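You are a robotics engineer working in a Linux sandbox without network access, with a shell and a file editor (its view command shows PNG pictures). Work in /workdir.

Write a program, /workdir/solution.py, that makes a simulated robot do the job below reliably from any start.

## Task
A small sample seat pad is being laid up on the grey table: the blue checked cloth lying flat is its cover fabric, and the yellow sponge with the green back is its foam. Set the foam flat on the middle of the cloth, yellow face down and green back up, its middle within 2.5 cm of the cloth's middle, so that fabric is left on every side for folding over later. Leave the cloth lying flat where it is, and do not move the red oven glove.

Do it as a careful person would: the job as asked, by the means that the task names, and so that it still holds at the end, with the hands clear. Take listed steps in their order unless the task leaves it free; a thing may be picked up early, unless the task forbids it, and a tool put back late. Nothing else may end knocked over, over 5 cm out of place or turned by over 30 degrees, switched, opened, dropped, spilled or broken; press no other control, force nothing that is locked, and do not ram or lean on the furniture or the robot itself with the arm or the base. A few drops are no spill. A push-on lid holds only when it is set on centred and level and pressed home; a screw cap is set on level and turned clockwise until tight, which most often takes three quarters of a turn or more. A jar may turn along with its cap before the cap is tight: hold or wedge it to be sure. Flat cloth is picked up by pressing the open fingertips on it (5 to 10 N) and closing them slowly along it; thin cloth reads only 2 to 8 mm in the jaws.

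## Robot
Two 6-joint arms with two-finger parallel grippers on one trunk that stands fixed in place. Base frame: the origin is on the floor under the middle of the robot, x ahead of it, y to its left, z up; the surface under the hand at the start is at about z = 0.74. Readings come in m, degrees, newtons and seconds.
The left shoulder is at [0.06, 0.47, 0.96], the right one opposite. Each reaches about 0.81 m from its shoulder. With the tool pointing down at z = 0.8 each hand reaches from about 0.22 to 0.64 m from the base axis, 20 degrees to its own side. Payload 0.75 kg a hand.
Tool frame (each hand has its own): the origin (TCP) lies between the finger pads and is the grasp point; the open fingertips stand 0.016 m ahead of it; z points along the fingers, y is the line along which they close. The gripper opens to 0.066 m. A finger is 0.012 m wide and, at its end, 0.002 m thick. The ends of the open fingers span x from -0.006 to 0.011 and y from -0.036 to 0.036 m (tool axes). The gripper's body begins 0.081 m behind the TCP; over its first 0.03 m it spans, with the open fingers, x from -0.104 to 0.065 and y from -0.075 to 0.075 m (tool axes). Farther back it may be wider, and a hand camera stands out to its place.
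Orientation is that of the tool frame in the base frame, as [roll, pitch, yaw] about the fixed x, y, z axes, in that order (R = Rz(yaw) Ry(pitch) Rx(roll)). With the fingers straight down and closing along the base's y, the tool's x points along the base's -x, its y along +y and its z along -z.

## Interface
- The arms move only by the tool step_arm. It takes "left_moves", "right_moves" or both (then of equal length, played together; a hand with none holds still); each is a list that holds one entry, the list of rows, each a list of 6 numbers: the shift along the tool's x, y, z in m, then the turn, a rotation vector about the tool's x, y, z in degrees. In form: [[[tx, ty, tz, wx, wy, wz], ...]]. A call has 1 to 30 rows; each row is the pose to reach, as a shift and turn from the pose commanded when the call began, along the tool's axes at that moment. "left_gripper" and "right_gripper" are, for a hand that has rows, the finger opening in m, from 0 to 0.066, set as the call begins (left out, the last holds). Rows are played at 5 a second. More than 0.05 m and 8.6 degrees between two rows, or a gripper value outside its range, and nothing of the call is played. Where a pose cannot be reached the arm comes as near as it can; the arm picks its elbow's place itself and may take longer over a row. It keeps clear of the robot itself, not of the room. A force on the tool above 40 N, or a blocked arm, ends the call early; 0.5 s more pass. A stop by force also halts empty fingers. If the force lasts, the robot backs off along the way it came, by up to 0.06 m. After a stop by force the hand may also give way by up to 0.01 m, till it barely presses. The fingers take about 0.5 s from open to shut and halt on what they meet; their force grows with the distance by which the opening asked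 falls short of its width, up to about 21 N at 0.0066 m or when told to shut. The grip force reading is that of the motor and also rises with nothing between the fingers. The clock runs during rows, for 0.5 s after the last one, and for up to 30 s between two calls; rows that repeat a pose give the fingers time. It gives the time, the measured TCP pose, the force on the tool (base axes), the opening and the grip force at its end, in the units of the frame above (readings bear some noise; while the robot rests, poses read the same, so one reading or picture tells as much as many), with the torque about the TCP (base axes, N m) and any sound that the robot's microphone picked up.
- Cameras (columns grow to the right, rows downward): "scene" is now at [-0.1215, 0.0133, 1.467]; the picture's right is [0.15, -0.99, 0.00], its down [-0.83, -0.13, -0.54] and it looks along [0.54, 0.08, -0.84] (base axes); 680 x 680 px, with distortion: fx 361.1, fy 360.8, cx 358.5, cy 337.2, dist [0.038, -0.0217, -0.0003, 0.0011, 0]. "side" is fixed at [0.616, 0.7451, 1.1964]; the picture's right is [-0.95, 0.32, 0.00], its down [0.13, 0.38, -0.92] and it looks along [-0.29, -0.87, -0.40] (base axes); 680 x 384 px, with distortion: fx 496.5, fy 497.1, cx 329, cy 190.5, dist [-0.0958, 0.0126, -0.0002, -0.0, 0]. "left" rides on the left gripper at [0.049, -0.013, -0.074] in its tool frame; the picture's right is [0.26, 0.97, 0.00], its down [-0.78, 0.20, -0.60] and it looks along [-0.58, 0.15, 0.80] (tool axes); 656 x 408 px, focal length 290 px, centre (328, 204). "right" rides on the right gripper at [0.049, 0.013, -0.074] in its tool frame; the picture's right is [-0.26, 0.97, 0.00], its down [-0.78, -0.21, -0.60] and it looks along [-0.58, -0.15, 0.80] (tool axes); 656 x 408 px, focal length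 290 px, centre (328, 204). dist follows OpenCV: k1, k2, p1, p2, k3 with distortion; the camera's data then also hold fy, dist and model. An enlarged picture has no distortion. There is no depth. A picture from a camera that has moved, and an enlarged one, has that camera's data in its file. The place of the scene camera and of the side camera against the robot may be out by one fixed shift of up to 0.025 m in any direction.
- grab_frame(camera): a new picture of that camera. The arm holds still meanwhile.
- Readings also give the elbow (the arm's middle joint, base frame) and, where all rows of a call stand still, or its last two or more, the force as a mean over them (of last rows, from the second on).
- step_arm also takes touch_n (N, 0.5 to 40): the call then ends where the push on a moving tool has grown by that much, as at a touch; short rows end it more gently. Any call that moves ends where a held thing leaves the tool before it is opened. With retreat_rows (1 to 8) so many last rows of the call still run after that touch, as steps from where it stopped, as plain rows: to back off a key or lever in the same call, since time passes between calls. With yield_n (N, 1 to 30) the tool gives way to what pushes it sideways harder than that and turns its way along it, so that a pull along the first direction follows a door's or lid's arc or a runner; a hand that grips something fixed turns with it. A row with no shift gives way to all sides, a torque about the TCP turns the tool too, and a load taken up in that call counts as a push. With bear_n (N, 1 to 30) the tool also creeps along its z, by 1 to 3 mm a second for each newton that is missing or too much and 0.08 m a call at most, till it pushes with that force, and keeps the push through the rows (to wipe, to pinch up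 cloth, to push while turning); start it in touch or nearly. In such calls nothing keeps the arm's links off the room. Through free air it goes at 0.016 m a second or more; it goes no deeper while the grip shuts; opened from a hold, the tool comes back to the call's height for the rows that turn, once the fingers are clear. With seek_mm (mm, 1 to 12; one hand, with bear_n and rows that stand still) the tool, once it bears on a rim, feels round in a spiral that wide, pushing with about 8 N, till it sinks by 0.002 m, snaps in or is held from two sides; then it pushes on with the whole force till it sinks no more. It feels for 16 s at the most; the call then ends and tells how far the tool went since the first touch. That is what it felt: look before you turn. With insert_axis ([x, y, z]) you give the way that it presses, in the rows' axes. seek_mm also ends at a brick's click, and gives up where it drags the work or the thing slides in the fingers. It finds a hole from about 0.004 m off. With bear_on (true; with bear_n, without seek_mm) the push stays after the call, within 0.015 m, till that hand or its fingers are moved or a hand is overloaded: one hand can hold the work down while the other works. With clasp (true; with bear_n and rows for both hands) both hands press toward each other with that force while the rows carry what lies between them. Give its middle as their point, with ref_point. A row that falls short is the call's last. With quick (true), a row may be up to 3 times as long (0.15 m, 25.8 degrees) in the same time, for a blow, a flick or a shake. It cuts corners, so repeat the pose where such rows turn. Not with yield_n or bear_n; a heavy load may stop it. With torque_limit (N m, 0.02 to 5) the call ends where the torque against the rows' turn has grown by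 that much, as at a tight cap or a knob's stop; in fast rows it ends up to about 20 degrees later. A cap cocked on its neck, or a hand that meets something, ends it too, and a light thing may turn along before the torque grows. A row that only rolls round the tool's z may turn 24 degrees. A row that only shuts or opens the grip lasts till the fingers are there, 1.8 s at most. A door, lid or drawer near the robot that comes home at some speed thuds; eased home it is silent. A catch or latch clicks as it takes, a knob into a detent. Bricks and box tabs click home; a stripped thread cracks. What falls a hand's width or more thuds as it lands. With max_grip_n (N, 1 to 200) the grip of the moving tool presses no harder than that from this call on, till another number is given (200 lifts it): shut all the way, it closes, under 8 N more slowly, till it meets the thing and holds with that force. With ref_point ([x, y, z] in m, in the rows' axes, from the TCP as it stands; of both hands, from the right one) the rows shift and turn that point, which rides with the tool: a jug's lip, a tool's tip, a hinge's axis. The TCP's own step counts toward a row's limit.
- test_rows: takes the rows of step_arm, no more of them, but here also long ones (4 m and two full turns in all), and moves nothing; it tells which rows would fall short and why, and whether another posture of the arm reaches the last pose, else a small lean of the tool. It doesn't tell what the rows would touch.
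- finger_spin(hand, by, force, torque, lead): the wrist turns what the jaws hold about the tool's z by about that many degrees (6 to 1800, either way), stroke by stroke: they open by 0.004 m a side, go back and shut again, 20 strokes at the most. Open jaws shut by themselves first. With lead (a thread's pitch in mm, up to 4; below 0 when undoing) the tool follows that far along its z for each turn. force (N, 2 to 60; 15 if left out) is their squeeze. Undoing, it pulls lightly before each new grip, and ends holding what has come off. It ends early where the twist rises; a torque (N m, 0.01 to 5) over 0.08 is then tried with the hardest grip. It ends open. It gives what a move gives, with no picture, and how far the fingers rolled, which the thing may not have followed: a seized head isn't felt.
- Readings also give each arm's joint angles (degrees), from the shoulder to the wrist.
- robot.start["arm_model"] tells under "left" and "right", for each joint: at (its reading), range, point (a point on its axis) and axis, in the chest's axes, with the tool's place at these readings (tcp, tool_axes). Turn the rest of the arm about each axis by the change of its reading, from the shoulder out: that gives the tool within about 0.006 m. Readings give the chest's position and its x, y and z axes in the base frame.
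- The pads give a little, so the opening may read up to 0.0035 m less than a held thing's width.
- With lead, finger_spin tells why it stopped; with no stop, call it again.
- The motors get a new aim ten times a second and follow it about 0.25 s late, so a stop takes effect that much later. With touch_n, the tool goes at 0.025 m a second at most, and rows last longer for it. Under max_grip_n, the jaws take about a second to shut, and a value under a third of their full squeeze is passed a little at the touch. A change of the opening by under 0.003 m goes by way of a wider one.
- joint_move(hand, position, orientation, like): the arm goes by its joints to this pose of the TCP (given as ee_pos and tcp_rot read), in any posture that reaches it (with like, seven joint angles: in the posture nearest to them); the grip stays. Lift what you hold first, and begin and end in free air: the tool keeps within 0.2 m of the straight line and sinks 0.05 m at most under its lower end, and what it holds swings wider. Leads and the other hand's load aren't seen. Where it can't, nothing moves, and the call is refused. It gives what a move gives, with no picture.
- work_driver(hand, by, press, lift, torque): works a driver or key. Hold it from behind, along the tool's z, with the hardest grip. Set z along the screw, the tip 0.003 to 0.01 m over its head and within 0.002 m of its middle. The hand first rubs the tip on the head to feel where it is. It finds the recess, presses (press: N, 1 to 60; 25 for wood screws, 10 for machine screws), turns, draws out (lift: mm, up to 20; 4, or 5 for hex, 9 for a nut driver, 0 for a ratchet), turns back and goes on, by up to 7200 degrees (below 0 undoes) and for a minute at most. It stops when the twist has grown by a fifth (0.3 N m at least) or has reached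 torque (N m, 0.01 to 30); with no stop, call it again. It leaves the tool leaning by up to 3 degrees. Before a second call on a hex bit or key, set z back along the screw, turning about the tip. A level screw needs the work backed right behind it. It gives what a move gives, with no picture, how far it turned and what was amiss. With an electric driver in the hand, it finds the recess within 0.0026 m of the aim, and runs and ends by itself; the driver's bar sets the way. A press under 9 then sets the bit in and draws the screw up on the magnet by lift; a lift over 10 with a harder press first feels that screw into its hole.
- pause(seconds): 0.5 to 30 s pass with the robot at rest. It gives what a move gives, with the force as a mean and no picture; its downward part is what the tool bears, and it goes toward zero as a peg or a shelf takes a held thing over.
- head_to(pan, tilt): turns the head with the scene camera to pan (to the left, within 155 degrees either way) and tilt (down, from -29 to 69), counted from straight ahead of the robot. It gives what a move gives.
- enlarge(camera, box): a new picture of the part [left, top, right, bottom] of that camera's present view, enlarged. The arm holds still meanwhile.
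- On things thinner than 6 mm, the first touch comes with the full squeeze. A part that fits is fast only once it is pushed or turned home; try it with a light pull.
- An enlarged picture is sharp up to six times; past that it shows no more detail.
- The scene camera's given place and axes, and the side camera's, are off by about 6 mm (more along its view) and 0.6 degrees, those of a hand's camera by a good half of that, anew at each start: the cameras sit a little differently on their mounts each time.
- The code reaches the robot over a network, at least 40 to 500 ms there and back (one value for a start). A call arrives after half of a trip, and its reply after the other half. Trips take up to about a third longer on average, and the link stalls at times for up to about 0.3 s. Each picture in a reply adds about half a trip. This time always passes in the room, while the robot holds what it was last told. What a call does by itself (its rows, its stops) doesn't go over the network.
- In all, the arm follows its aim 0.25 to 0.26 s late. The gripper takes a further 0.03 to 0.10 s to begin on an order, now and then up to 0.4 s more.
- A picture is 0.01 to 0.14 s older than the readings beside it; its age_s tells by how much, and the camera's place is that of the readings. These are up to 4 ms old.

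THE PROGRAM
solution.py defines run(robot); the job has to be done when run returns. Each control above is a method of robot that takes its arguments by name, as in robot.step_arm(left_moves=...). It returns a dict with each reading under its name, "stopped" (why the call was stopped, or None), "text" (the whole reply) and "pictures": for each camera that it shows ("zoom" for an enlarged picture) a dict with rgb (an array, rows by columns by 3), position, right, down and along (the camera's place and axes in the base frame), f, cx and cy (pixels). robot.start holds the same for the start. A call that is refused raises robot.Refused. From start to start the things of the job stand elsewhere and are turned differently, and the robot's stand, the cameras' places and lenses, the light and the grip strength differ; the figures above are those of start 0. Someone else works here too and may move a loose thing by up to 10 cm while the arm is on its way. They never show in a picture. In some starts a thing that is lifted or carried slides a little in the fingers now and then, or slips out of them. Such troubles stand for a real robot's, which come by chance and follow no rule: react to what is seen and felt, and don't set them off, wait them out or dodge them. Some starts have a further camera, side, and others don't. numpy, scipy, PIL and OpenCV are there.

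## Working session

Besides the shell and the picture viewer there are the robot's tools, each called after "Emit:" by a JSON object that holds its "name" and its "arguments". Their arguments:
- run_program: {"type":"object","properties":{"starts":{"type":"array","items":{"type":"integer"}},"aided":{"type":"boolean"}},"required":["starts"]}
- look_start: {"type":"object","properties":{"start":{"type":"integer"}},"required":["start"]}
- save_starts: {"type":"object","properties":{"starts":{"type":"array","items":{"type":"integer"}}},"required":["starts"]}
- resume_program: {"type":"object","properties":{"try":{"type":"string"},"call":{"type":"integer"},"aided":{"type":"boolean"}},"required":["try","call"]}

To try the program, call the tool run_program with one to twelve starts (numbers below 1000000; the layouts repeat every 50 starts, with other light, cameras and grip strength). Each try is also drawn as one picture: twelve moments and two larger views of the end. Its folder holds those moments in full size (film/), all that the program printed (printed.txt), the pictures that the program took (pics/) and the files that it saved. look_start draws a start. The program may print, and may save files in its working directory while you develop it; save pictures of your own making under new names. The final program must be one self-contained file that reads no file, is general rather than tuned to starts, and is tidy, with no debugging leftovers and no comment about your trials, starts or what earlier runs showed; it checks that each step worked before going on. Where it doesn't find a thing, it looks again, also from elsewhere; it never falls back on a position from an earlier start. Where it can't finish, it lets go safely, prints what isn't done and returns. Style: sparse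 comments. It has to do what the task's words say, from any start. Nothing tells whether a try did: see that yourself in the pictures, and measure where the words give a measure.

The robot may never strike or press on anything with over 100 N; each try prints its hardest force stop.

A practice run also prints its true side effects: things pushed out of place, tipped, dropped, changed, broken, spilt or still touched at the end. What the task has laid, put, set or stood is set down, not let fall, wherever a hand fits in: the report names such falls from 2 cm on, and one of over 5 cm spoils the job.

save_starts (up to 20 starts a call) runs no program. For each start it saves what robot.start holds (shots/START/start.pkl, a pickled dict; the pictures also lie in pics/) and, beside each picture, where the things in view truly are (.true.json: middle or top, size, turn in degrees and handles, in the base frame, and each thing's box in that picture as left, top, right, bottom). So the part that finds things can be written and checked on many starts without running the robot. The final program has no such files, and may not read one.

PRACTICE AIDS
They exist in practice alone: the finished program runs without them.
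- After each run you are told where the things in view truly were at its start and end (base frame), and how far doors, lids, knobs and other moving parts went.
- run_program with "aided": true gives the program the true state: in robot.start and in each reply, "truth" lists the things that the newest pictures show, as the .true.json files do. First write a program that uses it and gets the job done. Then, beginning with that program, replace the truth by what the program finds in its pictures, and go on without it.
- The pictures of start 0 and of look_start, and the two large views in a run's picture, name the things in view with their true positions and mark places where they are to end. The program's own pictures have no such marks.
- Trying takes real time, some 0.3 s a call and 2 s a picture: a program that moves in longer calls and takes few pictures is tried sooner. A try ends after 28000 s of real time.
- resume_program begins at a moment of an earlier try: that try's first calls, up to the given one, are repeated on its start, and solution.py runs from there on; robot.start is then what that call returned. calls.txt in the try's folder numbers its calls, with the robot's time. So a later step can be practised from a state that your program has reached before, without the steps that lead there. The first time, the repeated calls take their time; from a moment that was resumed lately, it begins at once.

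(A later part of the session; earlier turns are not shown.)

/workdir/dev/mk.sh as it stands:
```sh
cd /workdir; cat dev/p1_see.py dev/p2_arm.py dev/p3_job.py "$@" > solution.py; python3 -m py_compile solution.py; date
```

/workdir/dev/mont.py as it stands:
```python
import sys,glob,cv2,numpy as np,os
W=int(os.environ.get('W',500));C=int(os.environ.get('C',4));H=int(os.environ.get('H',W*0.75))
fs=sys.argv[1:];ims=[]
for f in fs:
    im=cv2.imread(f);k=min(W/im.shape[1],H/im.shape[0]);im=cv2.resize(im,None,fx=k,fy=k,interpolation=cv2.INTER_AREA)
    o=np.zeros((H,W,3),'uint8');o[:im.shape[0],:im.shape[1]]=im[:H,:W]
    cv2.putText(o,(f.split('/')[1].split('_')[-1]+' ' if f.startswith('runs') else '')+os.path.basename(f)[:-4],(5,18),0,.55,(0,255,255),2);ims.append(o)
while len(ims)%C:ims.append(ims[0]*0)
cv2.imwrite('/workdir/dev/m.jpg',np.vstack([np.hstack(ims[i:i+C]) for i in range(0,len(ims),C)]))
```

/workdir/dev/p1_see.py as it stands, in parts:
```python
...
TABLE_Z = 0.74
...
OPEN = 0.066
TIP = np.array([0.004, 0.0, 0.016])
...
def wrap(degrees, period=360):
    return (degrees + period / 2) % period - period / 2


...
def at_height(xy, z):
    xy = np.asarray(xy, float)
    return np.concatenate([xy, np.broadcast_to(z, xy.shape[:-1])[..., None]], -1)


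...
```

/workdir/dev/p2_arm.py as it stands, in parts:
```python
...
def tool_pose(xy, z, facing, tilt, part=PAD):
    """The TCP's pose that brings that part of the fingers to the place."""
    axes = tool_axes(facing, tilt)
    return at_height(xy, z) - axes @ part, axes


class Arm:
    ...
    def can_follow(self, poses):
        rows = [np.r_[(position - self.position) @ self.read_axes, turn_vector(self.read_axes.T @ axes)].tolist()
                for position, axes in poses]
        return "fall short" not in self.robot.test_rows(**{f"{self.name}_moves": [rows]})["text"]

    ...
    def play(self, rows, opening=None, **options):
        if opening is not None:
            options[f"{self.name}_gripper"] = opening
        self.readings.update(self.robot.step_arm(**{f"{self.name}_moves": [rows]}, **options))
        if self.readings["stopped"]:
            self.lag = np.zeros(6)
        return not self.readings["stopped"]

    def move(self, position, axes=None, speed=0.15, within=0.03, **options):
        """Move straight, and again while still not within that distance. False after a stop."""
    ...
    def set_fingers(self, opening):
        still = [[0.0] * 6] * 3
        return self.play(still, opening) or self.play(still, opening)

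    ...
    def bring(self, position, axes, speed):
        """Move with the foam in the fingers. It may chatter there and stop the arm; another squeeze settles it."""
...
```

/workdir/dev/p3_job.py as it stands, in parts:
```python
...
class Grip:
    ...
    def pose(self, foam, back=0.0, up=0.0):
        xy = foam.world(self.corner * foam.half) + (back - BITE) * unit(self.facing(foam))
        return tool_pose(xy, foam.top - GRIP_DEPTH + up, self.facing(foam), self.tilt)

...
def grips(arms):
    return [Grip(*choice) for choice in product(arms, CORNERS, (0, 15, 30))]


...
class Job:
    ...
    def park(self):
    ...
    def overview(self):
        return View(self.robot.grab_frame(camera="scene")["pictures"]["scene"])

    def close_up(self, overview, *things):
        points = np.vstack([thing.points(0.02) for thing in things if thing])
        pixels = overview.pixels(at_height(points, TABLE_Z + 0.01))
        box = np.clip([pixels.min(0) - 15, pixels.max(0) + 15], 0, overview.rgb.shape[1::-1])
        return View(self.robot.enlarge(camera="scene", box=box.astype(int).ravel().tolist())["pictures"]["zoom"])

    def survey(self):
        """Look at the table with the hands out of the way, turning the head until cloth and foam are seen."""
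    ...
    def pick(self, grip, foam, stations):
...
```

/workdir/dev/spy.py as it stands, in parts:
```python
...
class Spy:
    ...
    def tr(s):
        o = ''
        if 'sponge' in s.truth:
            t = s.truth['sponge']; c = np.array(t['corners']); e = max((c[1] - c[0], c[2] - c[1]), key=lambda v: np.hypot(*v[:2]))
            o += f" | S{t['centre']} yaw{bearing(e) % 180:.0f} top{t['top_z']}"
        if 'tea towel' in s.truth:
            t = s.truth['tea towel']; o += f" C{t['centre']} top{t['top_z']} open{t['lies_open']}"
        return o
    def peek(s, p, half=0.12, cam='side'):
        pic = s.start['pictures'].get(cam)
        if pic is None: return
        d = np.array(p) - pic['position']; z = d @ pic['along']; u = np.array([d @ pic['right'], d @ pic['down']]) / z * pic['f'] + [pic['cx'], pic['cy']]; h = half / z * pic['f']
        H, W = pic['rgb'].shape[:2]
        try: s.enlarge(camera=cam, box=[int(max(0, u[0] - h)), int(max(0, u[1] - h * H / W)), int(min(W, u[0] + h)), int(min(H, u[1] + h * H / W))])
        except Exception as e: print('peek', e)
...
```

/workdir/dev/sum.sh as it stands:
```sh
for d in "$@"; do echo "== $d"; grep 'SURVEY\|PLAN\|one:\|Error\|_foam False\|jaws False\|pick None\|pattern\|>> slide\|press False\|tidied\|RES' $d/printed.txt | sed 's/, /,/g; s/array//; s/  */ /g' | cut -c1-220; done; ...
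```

```bash
cd /workdir; sh dev/sum.sh runs/024_* | sed 's/ open0.2.//' | cut -c1-170
```

```text
== runs/024_start16
SURVEY cloth [0.4529 0.0008] 0.0 [162. 113.] rel [-108.2 153.3] bare 1.0 true [-109. 160. 15.] | S[0.361,0.159,0.758] yaw91 top0.776 C[0.47,-0.001,0.743] top0.756
RES gripped | S[0.372,0.168,0.758] yaw91 top0.776 C[0.473,0.007,0.743] top0.756
RES pull(0,0.015,0.003) True 20.5 [6.0,-7.1,-6.6] | S[0.368,0.183,0.762] yaw91 top0.78 C[0.471,0.013,0.743] top0.756
RES pull(0,0.03,0.003) True 20.4 [4.1,-9.7,-6.2] | S[0.369,0.193,0.761] yaw93 top0.779 C[0.469,0.019,0.743] top0.756
RES pull(0,0.03,0.03) True 20.8 [3.5,-9.2,-9.3] | S[0.369,0.193,0.782] yaw92 top0.804 C[0.468,0.022,0.745] top0.769
RES pull(0,0.02,0.06) True 21.0 [0.9,-5.1,-10.3] | S[0.367,0.185,0.807] yaw92 top0.833 C[0.467,0.024,0.746] top0.787
RES pull(0,0.045,0.003) True 21.0 [-0.5,-11.3,2.2] | S[0.365,0.207,0.757] yaw91 top0.777 C[0.466,0.031,0.743] top0.761
RES pull(0,0.045,0.003) True 21.0 [0.8,-8.9,-8.0] | S[0.371,0.206,0.764] yaw88 top0.783 C[0.466,0.031,0.743] top0.76
RES pull(0,0.06,0.003) True 21.2 [6.4,-17.0,-8.0] | S[0.369,0.222,0.761] yaw89 top0.78 C[0.463,0.039,0.743] top0.757
RES pull(0,0.08,0.003) True 0.1 [2.4,0.5,0.8] | S[0.377,0.214,0.759] yaw77 top0.778 C[0.46,0.044,0.743] top0.757
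RES end | S[0.368,0.198,0.759] yaw80 top0.778 C[0.463,0.034,0.743] top0.757
== runs/024_start216
SURVEY cloth [0.4777 0.0008] -0.0 [163. 113.] rel [-107.8 153.4] bare 1.0 true [-109. 160. 15.] | S[0.361,0.159,0.758] yaw91 top0.776 C[0.47,-0.001,0.743] top0.756
RES gripped | S[0.374,0.169,0.758] yaw91 top0.775 C[0.475,0.01,0.743] top0.756
RES pull(0,0.015,0.003) True 21.6 [5.1,-6.7,-7.6] | S[0.368,0.184,0.762] yaw93 top0.78 C[0.474,0.016,0.743] top0.756
RES pull(0,0.03,0.003) True 21.7 [4.3,-8.0,-5.9] | S[0.372,0.194,0.761] yaw91 top0.779 C[0.473,0.02,0.743] top0.756
RES pull(0,0.03,0.03) True 21.9 [0.3,-8.4,-7.4] | S[0.373,0.193,0.783] yaw91 top0.804 C[0.472,0.022,0.744] top0.769
RES pull(0,0.02,0.06) True 21.2 [4.6,-9.0,-8.6] | S[0.369,0.186,0.807] yaw91 top0.834 C[0.47,0.024,0.746] top0.788
RES pull(0,0.045,0.003) True 21.8 [6.4,-14.6,-0.6] | S[0.368,0.208,0.757] yaw94 top0.777 C[0.469,0.028,0.743] top0.757
RES pull(0,0.045,0.003) True 22.0 [0.1,-10.0,-8.9] | S[0.373,0.207,0.765] yaw92 top0.784 C[0.469,0.029,0.743] top0.757
RES pull(0,0.06,0.003) True 22.7 [7.0,-18.2,-7.8] | S[0.369,0.222,0.759] yaw93 top0.778 C[0.465,0.035,0.743] top0.757
RES pull(0,0.08,0.003) True 0.0 [1.6,-1.3,1.6] | S[0.38,0.216,0.759] yaw80 top0.778 C[0.462,0.045,0.743] top0.759
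RES end | S[0.378,0.2,0.759] yaw80 top0.778 C[0.464,0.034,0.743] top0.763
== runs/024_start249
SURVEY cloth [ 0.3946 -0.137 ] -0.2 [159. 113.] rel [-80.7 133.9] bare 0.86 true [-85. 141. 12.] | S[0.332,-0.007,0.758] yaw90 top0.776 C[0.417,-0.148,0.746] top0.777
RES gripped | S[0.339,-0.007,0.757] yaw94 top0.776 C[0.419,-0.142,0.745] top0.778
RES pull(0,0.015,0.003) True 19.0 [3.4,-9.8,-7.2] | S[0.334,0.009,0.759] yaw93 top0.78 C[0.418,-0.138,0.745] top0.773
RES pull(0,0.03,0.003) True 19.0 [3.8,-12.8,-7.6] | S[0.335,0.018,0.76] yaw92 top0.782 C[0.418,-0.134,0.745] top0.772
RES pull(0,0.03,0.03) True 2.0 [2.2,-5.1,0.9] | S[0.345,0.009,0.772] yaw78 top0.806 C[0.418,-0.134,0.745] top0.778
 = holds_foam False
RES pull(0,0.02,0.06) False 0.2 [4.7,-7.9,-4.6] | S[0.346,-0.001,0.785] yaw77 top0.831 C[0.418,-0.135,0.745] top0.782
 = holds_foam False
RES pull(0,0.045,0.003) False 0.1 [-1.9,2.2,4.1] | S[0.342,0.008,0.769] yaw83 top0.797 C[0.418,-0.134,0.745] top0.779
 = holds_foam False
RES pull(0,0.045,0.003) False 0.1 [2.8,-3.0,-6.5] | S[0.343,0.004,0.772] yaw81 top0.803 C[0.418,-0.135,0.745] top0.779
 = holds_foam False
RES pull(0,0.06,0.003) False 0.0 [4.1,-8.8,-8.1] | S[0.342,0.008,0.766] yaw83 top0.793 C[0.418,-0.134,0.745] top0.778
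 = holds_foam False
RES pull(0,0.08,0.003) False 0.0 [5.4,-5.7,-7.4] | S[0.342,0.008,0.766] yaw83 top0.793 C[0.418,-0.134,0.745] top0.778
RES end | S[0.342,0.009,0.764] yaw83 top0.788 C[0.418,-0.136,0.745] top0.777
== runs/024_start49
SURVEY cloth [ 0.3952 -0.1334] 0.0 [160. 113.] rel [-81.7 132.5] bare 0.85 true [-85. 140. 12.] | S[0.332,-0.008,0.758] yaw90 top0.776 C[0.417,-0.148,0.746] top0.777
RES gripped | S[0.339,-0.008,0.756] yaw89 top0.774 C[0.419,-0.143,0.745] top0.778
RES pull(0,0.015,0.003) True 21.5 [2.2,-4.0,-7.4] | S[0.334,0.006,0.758] yaw93 top0.778 C[0.419,-0.14,0.745] top0.774
RES pull(0,0.03,0.003) True 21.7 [3.8,-11.1,-6.0] | S[0.336,0.016,0.759] yaw92 top0.78 C[0.418,-0.135,0.745] top0.772
RES pull(0,0.03,0.03) True 21.4 [-0.2,-6.8,-10.1] | S[0.335,0.019,0.772] yaw92 top0.801 C[0.418,-0.133,0.745] top0.777
RES pull(0,0.02,0.06) True 20.9 [6.3,-16.8,-10.3] | S[0.336,0.014,0.793] yaw92 top0.83 C[0.418,-0.131,0.747] top0.79
RES pull(0,0.045,0.003) True 21.7 [1.5,-10.1,4.7] | S[0.335,0.031,0.759] yaw92 top0.781 C[0.417,-0.124,0.745] top0.772
RES pull(0,0.045,0.003) True 21.4 [-4.6,0.2,3.5] | S[0.336,0.03,0.758] yaw89 top0.78 C[0.417,-0.124,0.745] top0.772
RES pull(0,0.06,0.003) True 21.9 [5.0,-20.3,-6.7] | S[0.333,0.04,0.759] yaw91 top0.782 C[0.415,-0.116,0.745] top0.772
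 = holds_foam False
RES pull(0,0.08,0.003) False 0.0 [-1.3,2.1,-0.9] | S[0.324,0.016,0.756] yaw96 top0.772 C[0.415,-0.113,0.746] top0.778
RES end | S[0.325,0.016,0.756] yaw94 top0.772 C[0.414,-0.116,0.745] top0.778
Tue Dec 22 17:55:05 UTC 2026
```

```bash
cd /workdir; for s in 16 216 49 249; do ls runs/024_start$s/*.pkl | xargs -n1 basename | grep -v left | tr '\n' ' ' | sed 's/.pkl//g'; echo; done; python3 - <<'E'
import pickle,glob,cv2
k=0
for s in (16,216,249):
    fs=sorted(glob.glob(f'runs/024_start{s}/*scene.pkl'))[3:]
    gs=sorted(glob.glob(f'runs/024_start{s}/*side.pkl'))
    for f in [fs[3],fs[4],fs[7]]+([gs[4]] if gs else [fs[9]]):
        d=pickle.load(open(f,'rb')); cv2.imwrite(f'dev/o{k:02d}.png',list(d['pictures'].values())[0]['rgb'][:,:,::-1]); k+=1
E
W=480 H=400 C=4 python3 dev/mont.py dev/o[01][0-9].png
```

```text
c002_scene c003_scene c004_scene c018_scene c019_side c023_scene c024_side c028_scene c029_side c033_scene c034_side c038_scene c039_side c043_scene c044_side c048_scene c049_side c053_scene c054_side c058_scene c059_side c065_scene c066_side 
c002_scene c003_scene c004_scene c017_scene c018_side c022_scene c023_side c027_scene c028_side c032_scene c033_side c037_scene c038_side c042_scene c043_side c047_scene c048_side c052_scene c053_side c057_scene c058_side c064_scene c065_side 
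c002_scene c003_scene c004_scene c018_scene c019_side c023_scene c024_side c028_scene c029_side c033_scene c034_side c038_scene c039_side c043_scene c044_side c048_scene c049_side c053_scene c054_side c057_scene c058_side c063_scene c064_side 
c002_scene c003_scene c004_scene c018_scene c019_side c023_scene c024_side c028_scene c029_side c033_scene c034_side c037_scene c038_side c041_scene c042_side c045_scene c046_side c049_scene c050_side c053_scene c054_side c059_scene c060_side 
```

View /workdir/dev/m.jpg

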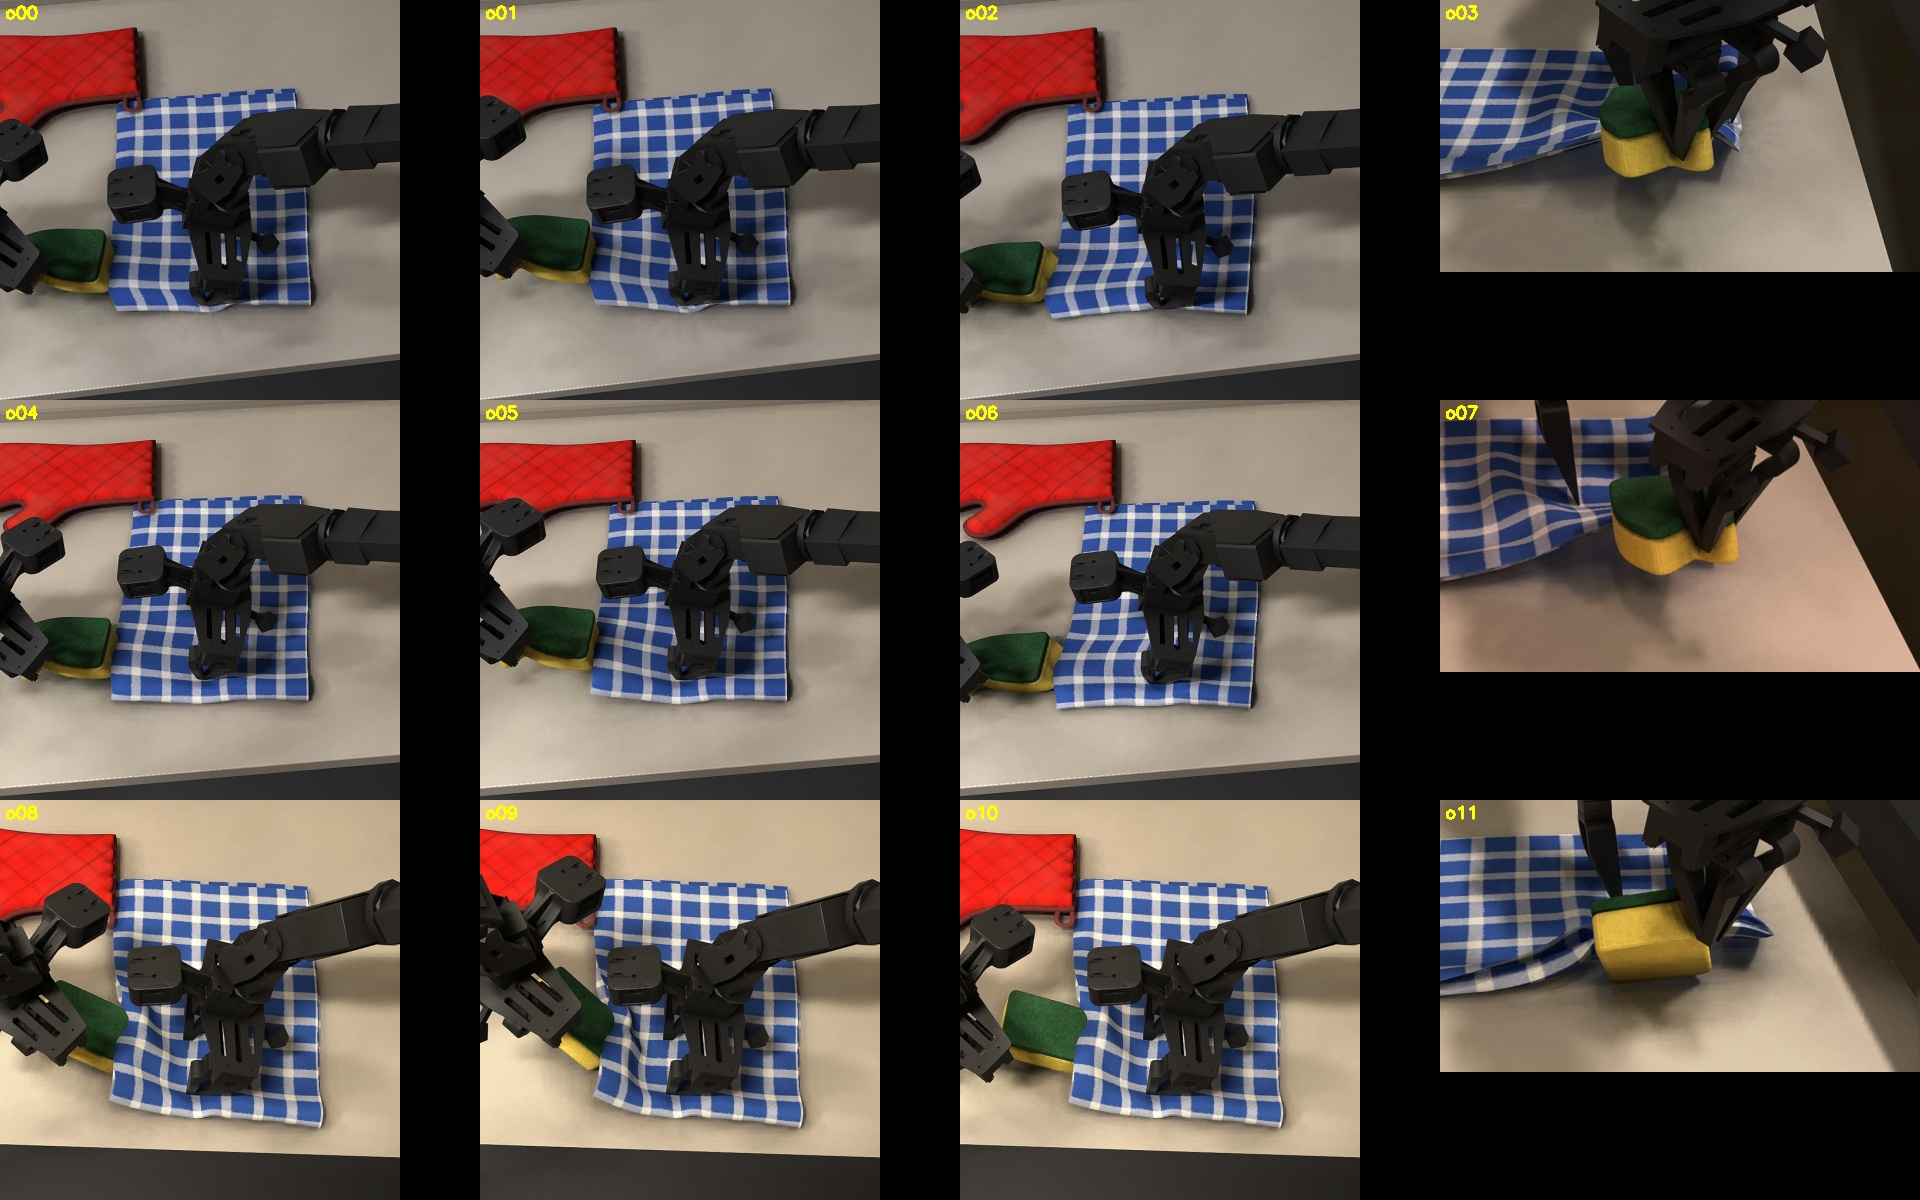

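```bash
cd /workdir; cat > dev/x_zip.py <<'E'
def run(robot):
    robot = Spy(robot); job = Job(robot); L, R = job.arms
    sc = job.survey(); cloth, foam = sc.cloth, sc.foam
    ov = job.overview()
    def look(tag):
        job.close_up(ov, cloth, foam); robot.peek(at_height(foam.xy + [.08, 0], .77), .25)
        print('RES', tag, robot.tr(), sorted([c[:2] for c in robot.truth['tea towel']['corners']], key=lambda c: -c[1])[:2])
    still = [[0.0] * 6]
    look('start')
    xy = np.array(robot.truth['tea towel']['centre'][:2]) + [-0.13, 0.03]
    for facing, tilt in product((180, -150, -120), (0, 15)):
        ps = [tool_pose(xy, TABLE_Z + z, facing, tilt, TIP) for z in (0.1, 0.018)]
        if R.can_follow(ps): break
    R.move(*ps[0], speed=0.2); R.move(*ps[1], speed=0.08); R.play(still * 12, bear_n=15, bear_on=True)
    g = [g for g in grips([L]) if g.tilt == 15 and abs(wrap(g.facing(foam) - 135)) < 25][0]
    globals()['SQUEEZE'] = 0.008; globals()['BITE'] = 0.024
    f = job.pick(g, foam, [(0.04, 0.09), (0.02, 0.04)]) or job.pick(g, foam, [(0.04, 0.09)])
    look('gripped')
    for dx, dy, dz, yaw in ((0.02, 0, 0.003, 0), (0.04, -0.005, 0.003, 0), (0.07, -0.01, 0.003, 0), (0.10, -0.01, 0.003, 0), (0.13, -0.01, 0.02, 0)) if f else ():
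        ok = L.bring(*g.pose(replace(f, xy=f.xy + [dx, dy], yaw=f.yaw + yaw), up=dz), 0.03)
        L.play([[0.0, 0, 0, 0, 0, 4 * (-1) ** i] for i in range(6)] + still)
        look(f'pull{dx} {ok} {L.squeeze} {job.readings["left_ft_force"]}')
        if not ok: break
    L.set_fingers(OPEN)
    job.park(); look('end')
    print(' ' * 2600 + '.')
E
sh dev/mk.sh dev/spy.py dev/spy2.py dev/x_zip.py
```

```text
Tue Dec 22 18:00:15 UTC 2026
```

Emit:
{"name": "run_program", "arguments": {"starts": [8,16,49], "aided": true}}

```text
start 8: the program ran to its end; ended at 69 s after 61 calls; force stops 3, the hardest at 40 N; side effects: none; picture: runs/025_start8/film.png
truly, at the start (base frame, m): sponge middle [0.435, 0.046, 0.761]; staff table top [0.48, -0.175, 0.74], turned 90.0 degrees; tea towel middle [0.42, -0.094, 0.747], its own corners [[0.585, -0.211, 0.741], [0.583, -0.206, 0.743], [0.581, -0.2, 0.744], [0.574, -0.198, 0.746]], 25% lying open; oven glove middle [0.618, 0.135, 0.754], turned 90.0 degrees
truly, at the end (base frame, m): sponge middle [0.518, 0.029, 0.758]; staff table top [0.48, -0.175, 0.74], turned 90.0 degrees; tea towel middle [0.461, -0.09, 0.748], its own corners [[0.599, -0.226, 0.741], [0.598, -0.223, 0.743], [0.597, -0.217, 0.744], [0.589, -0.215, 0.746]], 23% lying open
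                                                                                                                                                                                                                                                                                                                                                                                                                                                                                                                                                                                                                                                                                                                                                                                                                                                                                                                                                                                                                                                                                                                                                                                                                                                                                                                                                                                                                                                                                                                                                                                                                                                                                                                                                                                                                                                                                                                                                                                                                                                                                                                                                                                                                                                                                                                                                                                                                                                                                                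                                                                                                  .

start 16: the program ran to its end; ended at 56 s after 53 calls; force stops 0; side effects: none; picture: runs/025_start16/film.png
truly, at the start (base frame, m): sponge middle [0.361, 0.159, 0.758]; staff table top [0.53, -0.075, 0.74], turned 90.0 degrees; tea towel middle [0.47, -0.001, 0.743], its own corners [[0.637, -0.115, 0.741], [0.635, -0.111, 0.743], [0.628, -0.112, 0.744], [0.624, -0.112, 0.746]], 26% lying open; oven glove middle [0.668, 0.249, 0.754], turned 90.0 degrees
truly, at the end (base frame, m): sponge middle [0.437, 0.131, 0.758]; staff table top [0.53, -0.075, 0.74], turned 90.0 degrees; oven glove middle [0.668, 0.249, 0.754], turned 90.0 degrees
                                                                                                                                                                                                                                                                                                                                                                                                                                                                                                                                                                                                                                                                                                                                                                                                                                                                                                                                                                                                                                                                                                                                                                                                                                                                                                                                                                                                                                                                                                                                                                                                                                                                     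                                                                                                                                                                                                                                                                                                                                                                                                                                                                                                                                                                                                                                                                                                                                                                                                                                                                                                                             .

start 49: the program ran to its end; ended at 56 s after 53 calls; force stops 0; side effects: none; picture: runs/025_start49/film.png
truly, at the start (base frame, m): sponge middle [0.332, -0.008, 0.758]; staff table top [0.48, -0.225, 0.74], turned 90.0 degrees; tea towel middle [0.417, -0.148, 0.746], its own corners [[0.583, -0.263, 0.741], [0.581, -0.259, 0.743], [0.575, -0.259, 0.744], [0.57, -0.258, 0.746]], 26% lying open; oven glove middle [0.56, 0.129, 0.754], turned 90.0 degrees
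truly, at the end (base frame, m): sponge middle [0.358, -0.007, 0.762]; staff table top [0.48, -0.225, 0.74], turned 90.0 degrees; tea towel middle [0.42, -0.149, 0.745], its own corners [[0.579, -0.27, 0.741], [0.577, -0.266, 0.743], [0.571, -0.266, 0.744], [0.566, -0.265, 0.746]], 25% lying open; oven glove middle [0.56, 0.129, 0.754], turned 90.0 degrees
                                                                                                                                                                                                                                                                                                                                                                                                                                                                                                                                                                                                                                                                                                                                                                                                                                                                                                                                                                                                                                                                                                                                                                                                                                                                                                                                                                                                                                                                                                                                                                                                                                                                                                                                                                                                                                                                                                                                                                                                                                                                                                                       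                                                                                                                                                                                                                                                                                                                                                                                                                                                                           .
```

```bash
cd /workdir; sh dev/sum.sh runs/025_* | sed 's/ open0.2.//' | cut -c1-190
```

```text
== runs/025_start16
SURVEY cloth [0.4529 0.0008] 0.0 [162. 113.] rel [-108.2 153.3] bare 1.0 true [-109. 160. 15.] | S[0.361,0.159,0.758] yaw91 top0.776 C[0.47,-0.001,0.743] top0.756
RES start | S[0.361,0.159,0.758] yaw91 top0.776 C[0.47,-0.001,0.743] top0.756 [[0.632,0.116],[0.306,0.115]]
RES gripped | S[0.368,0.161,0.757] yaw89 top0.775 C[0.471,0.0,0.743] top0.758 [[0.309,0.12],[0.633,0.115]]
RES pull0.02 True 21.7 [-3.7,0.6,3.9] | S[0.38,0.16,0.76] yaw91 top0.778 C[0.471,0.0,0.743] top0.758 [[0.317,0.121],[0.632,0.115]]
RES pull0.04 True 21.1 [-9.1,4.9,3.9] | S[0.399,0.155,0.76] yaw84 top0.778 C[0.472,0.0,0.743] top0.765 [[0.33,0.121],[0.632,0.115]]
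RES pull0.07 True 21.2 [-13.1,3.1,3.7] | S[0.419,0.145,0.758] yaw73 top0.777 C[0.473,0.0,0.744] top0.773 [[0.344,0.12],[0.632,0.115]]
RES pull0.1 True 20.5 [-12.0,-3.5,3.6] | S[0.446,0.144,0.758] yaw61 top0.778 C[0.475,0.0,0.744] top0.78 [[0.361,0.122],[0.632,0.115]]
RES pull0.13 True 20.8 [-15.1,-5.0,2.6] | S[0.475,0.139,0.773] yaw64 top0.796 C[0.479,-0.002,0.746] top0.795 [[0.399,0.114],[0.635,0.11]]
RES end | S[0.437,0.131,0.758] yaw60 top0.776 C[0.474,-0.005,0.745] top0.784 [[0.365,0.114],[0.633,0.109]]
== runs/025_start49
SURVEY cloth [ 0.3952 -0.1334] 0.0 [160. 113.] rel [-81.8 132.5] bare 0.85 true [-85. 140. 12.] | S[0.332,-0.008,0.758] yaw90 top0.776 C[0.417,-0.148,0.746] top0.777
RES start | S[0.332,-0.008,0.758] yaw90 top0.776 C[0.417,-0.148,0.746] top0.777 [[0.26,-0.03],[0.578,-0.032]]
 = pick None
RES gripped | S[0.335,-0.014,0.765] yaw93 top0.791 C[0.417,-0.148,0.745] top0.781 [[0.26,-0.029],[0.576,-0.031]]
RES pull0.02 True 19.5 [0.3,-1.6,3.2] | S[0.346,-0.014,0.764] yaw85 top0.79 C[0.417,-0.148,0.745] top0.783 [[0.263,-0.029],[0.576,-0.031]]
RES pull0.04 True 18.8 [-5.7,5.0,4.1] | S[0.36,-0.02,0.765] yaw72 top0.791 C[0.418,-0.148,0.745] top0.785 [[0.271,-0.03],[0.575,-0.031]]
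RES pull0.07 True 17.0 [-10.2,6.2,3.5] | S[0.378,-0.03,0.764] yaw57 top0.792 C[0.418,-0.149,0.745] top0.786 [[0.285,-0.031],[0.573,-0.031]]
RES pull0.1 True 11.8 [-21.7,8.8,2.5] | S[0.404,-0.033,0.763] yaw35 top0.792 C[0.421,-0.149,0.745] top0.787 [[0.304,-0.025],[0.574,-0.033]]
 = holds_foam False
RES pull0.13 False 0.1 [1.5,-1.8,-0.6] | S[0.355,-0.009,0.768] yaw78 top0.798 C[0.42,-0.149,0.745] top0.783 [[0.281,-0.023],[0.581,-0.039]]
RES end | S[0.358,-0.007,0.762] yaw77 top0.783 C[0.42,-0.149,0.745] top0.781 [[0.279,-0.02],[0.581,-0.039]]
== runs/025_start8
SURVEY cloth [ 0.3915 -0.0763] -0.6 [160. 114.] rel [ 18.1 131.2] bare 0.85 true [ 15. 140. 14.] | S[0.435,0.046,0.761] yaw91 top0.781 C[0.42,-0.094,0.747] top0.786
RES start | S[0.435,0.046,0.761] yaw91 top0.781 C[0.42,-0.094,0.747] top0.786 [[0.261,0.026],[0.571,0.026]]
RES gripped | S[0.44,0.042,0.757] yaw93 top0.775 C[0.421,-0.092,0.747] top0.787 [[0.264,0.031],[0.571,0.026]]
RES pull0.02 True 21.3 [-5.1,2.4,4.5] | S[0.45,0.043,0.758] yaw84 top0.776 C[0.421,-0.091,0.747] top0.787 [[0.265,0.031],[0.571,0.026]]
RES pull0.04 True 21.8 [-13.5,12.4,3.1] | S[0.465,0.035,0.758] yaw73 top0.777 C[0.423,-0.092,0.747] top0.796 [[0.273,0.031],[0.576,0.017]]
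RES pull0.07 True 21.6 [-14.5,7.9,4.8] | S[0.484,0.026,0.758] yaw62 top0.776 C[0.425,-0.093,0.747] top0.802 [[0.284,0.029],[0.574,0.014]]
RES pull0.1 True 22.3 [-3.2,-12.9,3.4] | S[0.51,0.025,0.758] yaw51 top0.776 C[0.432,-0.092,0.747] top0.804 [[0.301,0.029],[0.578,0.017]]
RES pull0.13 True 32.8 [24.4,-26.6,-5.8] | S[0.548,0.028,0.765] yaw67 top0.788 C[0.464,-0.09,0.75] top0.801 [[0.362,0.043],[0.605,-0.006]]
RES end | S[0.518,0.029,0.758] yaw67 top0.776 C[0.461,-0.09,0.748] top0.797 [[0.352,0.046],[0.616,-0.005]]
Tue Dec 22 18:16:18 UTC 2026
```

```bash
cd /workdir && cat dev/p1_see.py
```

```text
"""Set the foam (a sponge), green back up, on the middle of the checked cloth."""
from dataclasses import dataclass, replace
from itertools import permutations, product

import cv2
import numpy as np
from scipy import ndimage
from scipy.optimize import least_squares
from scipy.spatial.transform import Rotation

TABLE_Z = 0.74
CLOTH_HALF = np.array([0.165, 0.116])
CLOTH_THICK = 0.006
FOAM_HALF = np.array([0.0475, 0.0323])
FOAM_THICK = 0.032
FOAM_BACK = 0.006
FOAM_CORNER = 0.009
OPEN = 0.066
TIP = np.array([0.004, 0.0, 0.016])
PAD = np.array([0.004, 0.0, 0.006])
UP = np.array([0.0, 0.0, 1.0])
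CORNERS = np.array([[1, 1], [1, -1], [-1, -1], [-1, 1]])

BITE = 0.019
GRIP_DEPTH = 0.012
SQUEEZE = 0.018
HOLD_N = 1.2
LIFT = 0.038
CLEAR_Z = TABLE_Z + 0.12
BOTH_HANDS = np.array([0.36, 0.0])
HEM = 0.025
PRESS_N = 6
FARTHEST_SLIDE = 0.2
SLACK = 0.006
NEAR_ENOUGH = 0.012
CLOTH_NEAR_ENOUGH = 0.016

# Maps are views from above of this part of the room; rows run along y, columns along x.
MAP_FROM = np.array([0.05, -0.60])
MAP_TO = np.array([0.90, 0.70])
CELL = 0.002
GRID = np.stack(np.meshgrid(*(np.arange(a, b, CELL) for a, b in zip(MAP_FROM, MAP_TO))), -1)


class Unfinished(Exception):
    pass


def unit(degrees):
    return np.array([np.cos(np.radians(degrees)), np.sin(np.radians(degrees))])


def bearing(vector):
    return float(np.degrees(np.arctan2(vector[1], vector[0])))


def wrap(degrees, period=360):
    return (degrees + period / 2) % period - period / 2


def turn(vector):
    return Rotation.from_rotvec(vector, degrees=True).as_matrix()


def turn_vector(matrix):
    return Rotation.from_matrix(matrix).as_rotvec(degrees=True)


def at_height(xy, z):
    xy = np.asarray(xy, float)
    return np.concatenate([xy, np.broadcast_to(z, xy.shape[:-1])[..., None]], -1)


def morph(mask, operation, radius):
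    kernel = cv2.getStructuringElement(cv2.MORPH_ELLIPSE, (2 * round(radius) + 1,) * 2)
    return cv2.morphologyEx(mask.astype(np.uint8), operation, kernel) > 0


def grow(mask, radius):
    return morph(mask, cv2.MORPH_DILATE, radius)


def largest(mask):
    labels, count = ndimage.label(mask)
    return labels == 1 + np.bincount(labels.ravel())[1:].argmax() if count else mask


def rim(mask):
    return mask & ~ndimage.binary_erosion(mask, border_value=1)


def outside(excess):
    """Signed distance from a box, given how far a point lies beyond each of its faces."""
    return np.linalg.norm(np.maximum(excess, 0), axis=-1) + np.minimum(excess.max(-1), 0)


@dataclass
class Slab:
    """A level, oblong thing; yaw is the bearing of its long side."""
    xy: np.ndarray
    yaw: float
    half: np.ndarray
    top: float

    def local(self, xy):
        return (xy - self.xy) @ np.array([unit(self.yaw), unit(self.yaw + 90)]).T

    def world(self, local):
        return self.xy + local @ np.array([unit(self.yaw), unit(self.yaw + 90)])

    def distance(self, xy, corner=0.0):
        return outside(np.abs(self.local(xy)) - self.half + corner) - corner

    def moved_like(self, before, after, scale):
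        return Slab(after.xy + scale * (self.xy - before.xy), after.yaw + self.yaw - before.yaw,
                    self.half, after.top + self.top - before.top)

    def points(self, margin=0.0):
        steps = np.linspace(-1, 1, 15)
        return self.world(np.stack(np.meshgrid(steps, steps), -1).reshape(-1, 2) * (self.half + margin))


class View:
    """A picture with its camera's geometry, sorted by colour."""

    def __init__(self, picture):
        self.origin = np.array(picture["position"], float)
        self.axes = np.array([picture[key] for key in ("right", "down", "along")], float).T
        self.lens = np.array([[picture["f"], 0, picture["cx"] - 0.5],
                              [0, picture.get("fy", picture["f"]), picture["cy"] - 0.5], [0, 0, 1]])
        self.rgb = np.ascontiguousarray(picture["rgb"], np.uint8)
        if picture.get("dist") is not None:
            self.rgb = cv2.undistort(self.rgb, self.lens, np.array(picture["dist"], float))
        self.sort_colours()

    def sort_colours(self):
        image = cv2.GaussianBlur(self.rgb.astype(np.float32), (0, 0), 0.8)
        some = image[::4, ::4].reshape(-1, 3)
        low = some.min(1)
        pale = some[(low >= 0.5 * some.max(1)) & (low >= 0.6 * np.percentile(low, 95))]
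        image /= np.median(pale if len(pale) else some, 0) + 1
        hue, saturation, self.value = cv2.split(cv2.cvtColor(image, cv2.COLOR_RGB2HSV))
        r, g, b = cv2.split(image)

        def colour(middle, spread, least_saturation, least_chroma, strength):
            core = ((abs(wrap(hue - middle)) < spread) & (saturation > least_saturation)
                    & (saturation * self.value > least_chroma))
            core = morph(core, cv2.MORPH_OPEN, 1)
            nearby = cv2.blur(strength * core, (9, 9)) / (cv2.blur(np.float32(core), (9, 9)) + 1e-6)
            return grow(core, 3) & (strength > 0.5 * nearby)

        self.green = colour(130, 35, 0.28, 0.03, g - np.maximum(r, b))
        self.yellow = colour(50, 12, 0.36, 0.12, np.minimum(r, g) - b)
        self.blue = colour(223, 12, 0.45, 0.15, b - np.maximum(r, g))
        self.red = colour(0, 12, 0.6, 0.15, r - np.maximum(g, b))
        self.bluish = b > 1.12 * np.maximum(r, g) + 0.02
        self.dark = (self.value < 0.42) & ~(self.green | self.yellow | self.blue | self.red)

    def pixels(self, points):
        seen = (points - self.origin) @ self.axes @ self.lens.T
        return seen[..., :2] / np.maximum(seen[..., 2:], 1e-6)

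    def rays(self, pixels):
        rays = at_height(pixels, 1.0) @ np.linalg.inv(self.lens).T @ self.axes.T
        return rays / np.linalg.norm(rays, axis=-1, keepdims=True)

    def sample(self, image, points, beyond=0.0):
        pixels = self.pixels(points)
        return ndimage.map_coordinates(np.float32(image), [pixels[..., 1], pixels[..., 0]], order=1, cval=beyond)

    def takes_in(self, points):
        return self.sample(np.ones_like(self.value), points).min() > 0.5

    def map(self, mask, z, beyond=0.0):
        return self.sample(mask, at_height(GRID, z), beyond) > 0.5

    def cloth_map(self, z):
        checks = largest(morph(self.map(self.blue, z), cv2.MORPH_CLOSE, 0.016 / CELL))
        return checks | (grow(checks, 0.012 / CELL) & self.map(self.bluish & ~self.dark, z))


def find_cloth(view):
    z = TABLE_Z + CLOTH_THICK / 2
    mask = ndimage.binary_fill_holes(view.cloth_map(z))
    if mask.sum() * CELL ** 2 < 2 * CLOTH_HALF.prod():
        return None
    unseen = grow(morph(view.map(view.dark, z, 1.0), cv2.MORPH_OPEN, 4), 6)
    hull = cv2.convexHull(np.argwhere(mask)[:, ::-1].astype(np.int32))
    edge = rim(cv2.fillConvexPoly(np.zeros(mask.shape, np.uint8), hull, 1) > 0)
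    edge = GRID[edge & grow(mask, 2) & ~unseen & ~grow(view.map(view.red, z), 10)]
    if len(edge) < 50:
        return None
    middle, _, yaw = cv2.minAreaRect(np.float32(GRID[mask] * 1000))

    def misfit(q):
        return np.r_[Slab(q[:2], q[2], q[3:], z).distance(edge), q[3:] - CLOTH_HALF]

    fits = [least_squares(misfit, [middle[0] / 1000, middle[1] / 1000, guess, *CLOTH_HALF],
                          x_scale=[0.01, 0.01, 3, 0.01, 0.01], loss="soft_l1", f_scale=0.005) for guess in (yaw, yaw + 90)]
    best = min(fits, key=lambda fit: fit.cost).x
    return Slab(best[:2], wrap(best[2], 180), best[3:], z)


def search_foam(view):
    """The rough place of the foam, which may lie partly under the cloth."""
    top = TABLE_Z + FOAM_THICK
    green, yellow = view.map(view.green, top), view.map(view.yellow, top)
    seen = largest(grow(green | yellow, 3)) & (green | yellow)
    if seen.sum() < 30:
        return None
    open_table = ~(seen | view.cloth_map(top) | morph(view.map(view.dark, top, 1.0), cv2.MORPH_OPEN, 4))
    row, column = np.argwhere(seen).mean(0).astype(int)
    near = np.s_[max(row - 80, 0):row + 80, max(column - 80, 0):column + 80]
    on_back = np.float32(2.0 * green - yellow - open_table)[near]
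    on_side = np.float32(2.0 * yellow + green - open_table)[near]
    slant = (view.origin[:2] - GRID[row, column]) * FOAM_THICK / (view.origin[2] - TABLE_Z)
    patch = np.stack(np.meshgrid(*[np.arange(-45, 46) * CELL] * 2), -1)
    best, foam = -np.inf, None
    for yaw in range(0, 180, 5):
        layers = [Slab(slant * k, yaw, FOAM_HALF, top).distance(patch, FOAM_CORNER) < 0 for k in (0, 0.5, 1)]
        score = (cv2.filter2D(on_back, -1, np.float32(layers[0]))
                 + cv2.filter2D(on_side, -1, np.float32((layers[1] | layers[2]) & ~layers[0])))
        if score.max() > best:
            best = score.max()
            foam = Slab(GRID[near].reshape(-1, 2)[score.argmax()], yaw, FOAM_HALF, top)
    return foam


def ray_gaps(origin, rays, foam, depth):
    """By how much each ray misses the foam's top `depth` metres; negative where it runs through them."""
    def gap(lengths):
        points = origin + rays[:, None] * lengths[..., None]
        excess = np.stack([foam.distance(points[..., :2], FOAM_CORNER),
                           abs(points[..., 2] - foam.top + depth / 2) - depth / 2], -1)
        return outside(excess + 0.002) - 0.002

    lengths = (rays @ (at_height(foam.xy, foam.top) - origin))[:, None]
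    for span in (0.06, 0.015, 0.004, 0.001):
        tried = lengths + np.linspace(-span, span, 9)
        gaps = gap(tried)
        lengths = np.take_along_axis(tried, gaps.argmin(1)[:, None], 1)
    return gaps.min(1)


def fit_foam(view, guess, pivot=None):
    """Fit the foam's shape to its outline.

    For a hand camera, pivot is the TCP: the foam's height and the hand's unread lean about it are fitted too.
    Returns the foam and the lean, or None twice.
    """
    green = ndimage.binary_fill_holes(view.green)
    whole = morph(green | view.yellow, cv2.MORPH_CLOSE, 3)
    whole = ndimage.binary_fill_holes(largest(grow(whole, 5)) & whole)
    outlines = []
    for mask, depth in ((green & whole, FOAM_BACK), (whole, FOAM_THICK)):
        pixels = np.argwhere(rim(mask))[:, ::-1]
        if len(pixels) > 20:
            outlines.append((view.rays(pixels[::1 + len(pixels) // 90 * 2]), depth))
    if not outlines:
        return None, None
    centre = view.origin if pivot is None else pivot
    freedom = np.array([0.03, 0.03, 5.0] + ([0.0] * 3 if pivot is None else [0.004, 2.5, 2.5]))

    def model(q):
        q = q * freedom
        return Slab(guess.xy + q[:2], guess.yaw + q[2], FOAM_HALF, guess.top + q[3]), turn([q[4], q[5], 0])

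    def gaps(q):
        foam, lean = model(q)
        origin = centre + lean @ (view.origin - centre)
        return np.concatenate([ray_gaps(origin, rays @ lean.T, foam, depth) for rays, depth in outlines])

    def misfit(q, blur):
        # An outline well inside the shape is only the edge of something in front of it.
        gap = gaps(q) / blur
        return np.r_[gap / np.sqrt(1 + np.where(gap < 0, gap ** 2, gap / 2)), q]

    def refine(q, blur):
        return least_squares(misfit, q, args=(blur,), max_nfev=15, xtol=1e-3, ftol=1e-3)

    rough = [refine(np.r_[step * unit(guess.yaw), np.zeros(4)], 0.004) for step in (-1, 0, 1)]
    q = refine(min(rough, key=lambda fit: fit.cost).x, 0.001).x
    gap = gaps(q)
    if np.mean(gap > 0.004) > 0.1 or np.mean(abs(gap) < 0.002) < 0.25:
        return None, None
    return model(q)


def find_foam(view):
    """The foam, or None, and the share of its green back that shows."""
    guess = search_foam(view)
    if guess is None:
        return None, 0.0
    fitted = fit_foam(view, guess)[0]
    foam = fitted or guess
    back = at_height(foam.points(-0.007), foam.top)
    if fitted is None and view.sample(view.green | view.yellow, back).mean() < 0.6:
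        return None, 0.0
    return foam, float(view.sample(view.green, back).mean())


def pattern_match(before, after, foam):
    """How well the cloth's checks, away from the foam, line up in two views: near 1 if it has not moved."""
    z = TABLE_Z + CLOTH_THICK
    shown = ~grow(~(before.cloth_map(z) & after.cloth_map(z)), 5) & (foam.distance(GRID) > 0.05)
    shades = [np.log(view.sample(view.value, at_height(GRID, z)) + 0.1) for view in (before, after)]
    first, second = ((shade - cv2.blur(shade, (9, 9)))[shown] for shade in shades)
    return first @ second / (np.linalg.norm(first) * np.linalg.norm(second) + 1e-9)


def camera_shift(view, position, axes):
    """How far a hand camera sits from its given place (tool axes), going by the open fingertips in its view."""
    brightness = np.log(view.value + 0.1)
    shifts = np.stack(np.meshgrid(*[np.arange(-32, 32.1, 0.5)] * 2), -1).reshape(-1, 1, 2)
    camera_side = np.sign((view.origin - position) @ axes[:, 1])
    tips, found = [], []
    for side in (-1, 1):
        ridge = (0.0225, -0.021) if side == camera_side else (0.0157, -0.0106)
        outline = np.array([[x, side * OPEN / 2, z] for x, z in (ridge, (0.0088, 0.016), (0, 0.016), (-0.004, -0.008))])
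        outline = position + outline @ axes.T
        corners = view.pixels(outline)
        edge, normals = [], []
        for a, b in zip(corners, corners[1:]):
            normal = unit(bearing(b - a) + 90)
            edge.extend(np.linspace(a, b, 14)[1:-1])
            normals.extend([1.5 * normal * np.sign(normal @ (a - corners.mean(0)))] * 12)
        outer, inner = (ndimage.map_coordinates(brightness, (shifts + edge + way * np.array(normals)).T[::-1],
                                                order=1, mode="nearest") for way in (1, -1))
        score = np.sqrt(np.maximum(outer - inner, 0)).mean(0)
        if score.max() < 0.5:
            return None
        tips.append(outline[1:3].mean(0))
        found.append(view.pixels(tips[-1]) + shifts[score.argmax(), 0])
    return least_squares(lambda q: np.r_[(view.pixels(np.array(tips) - axes @ q) - found).ravel(), q / 0.004],
                         np.zeros(3), x_scale=0.001).x
```

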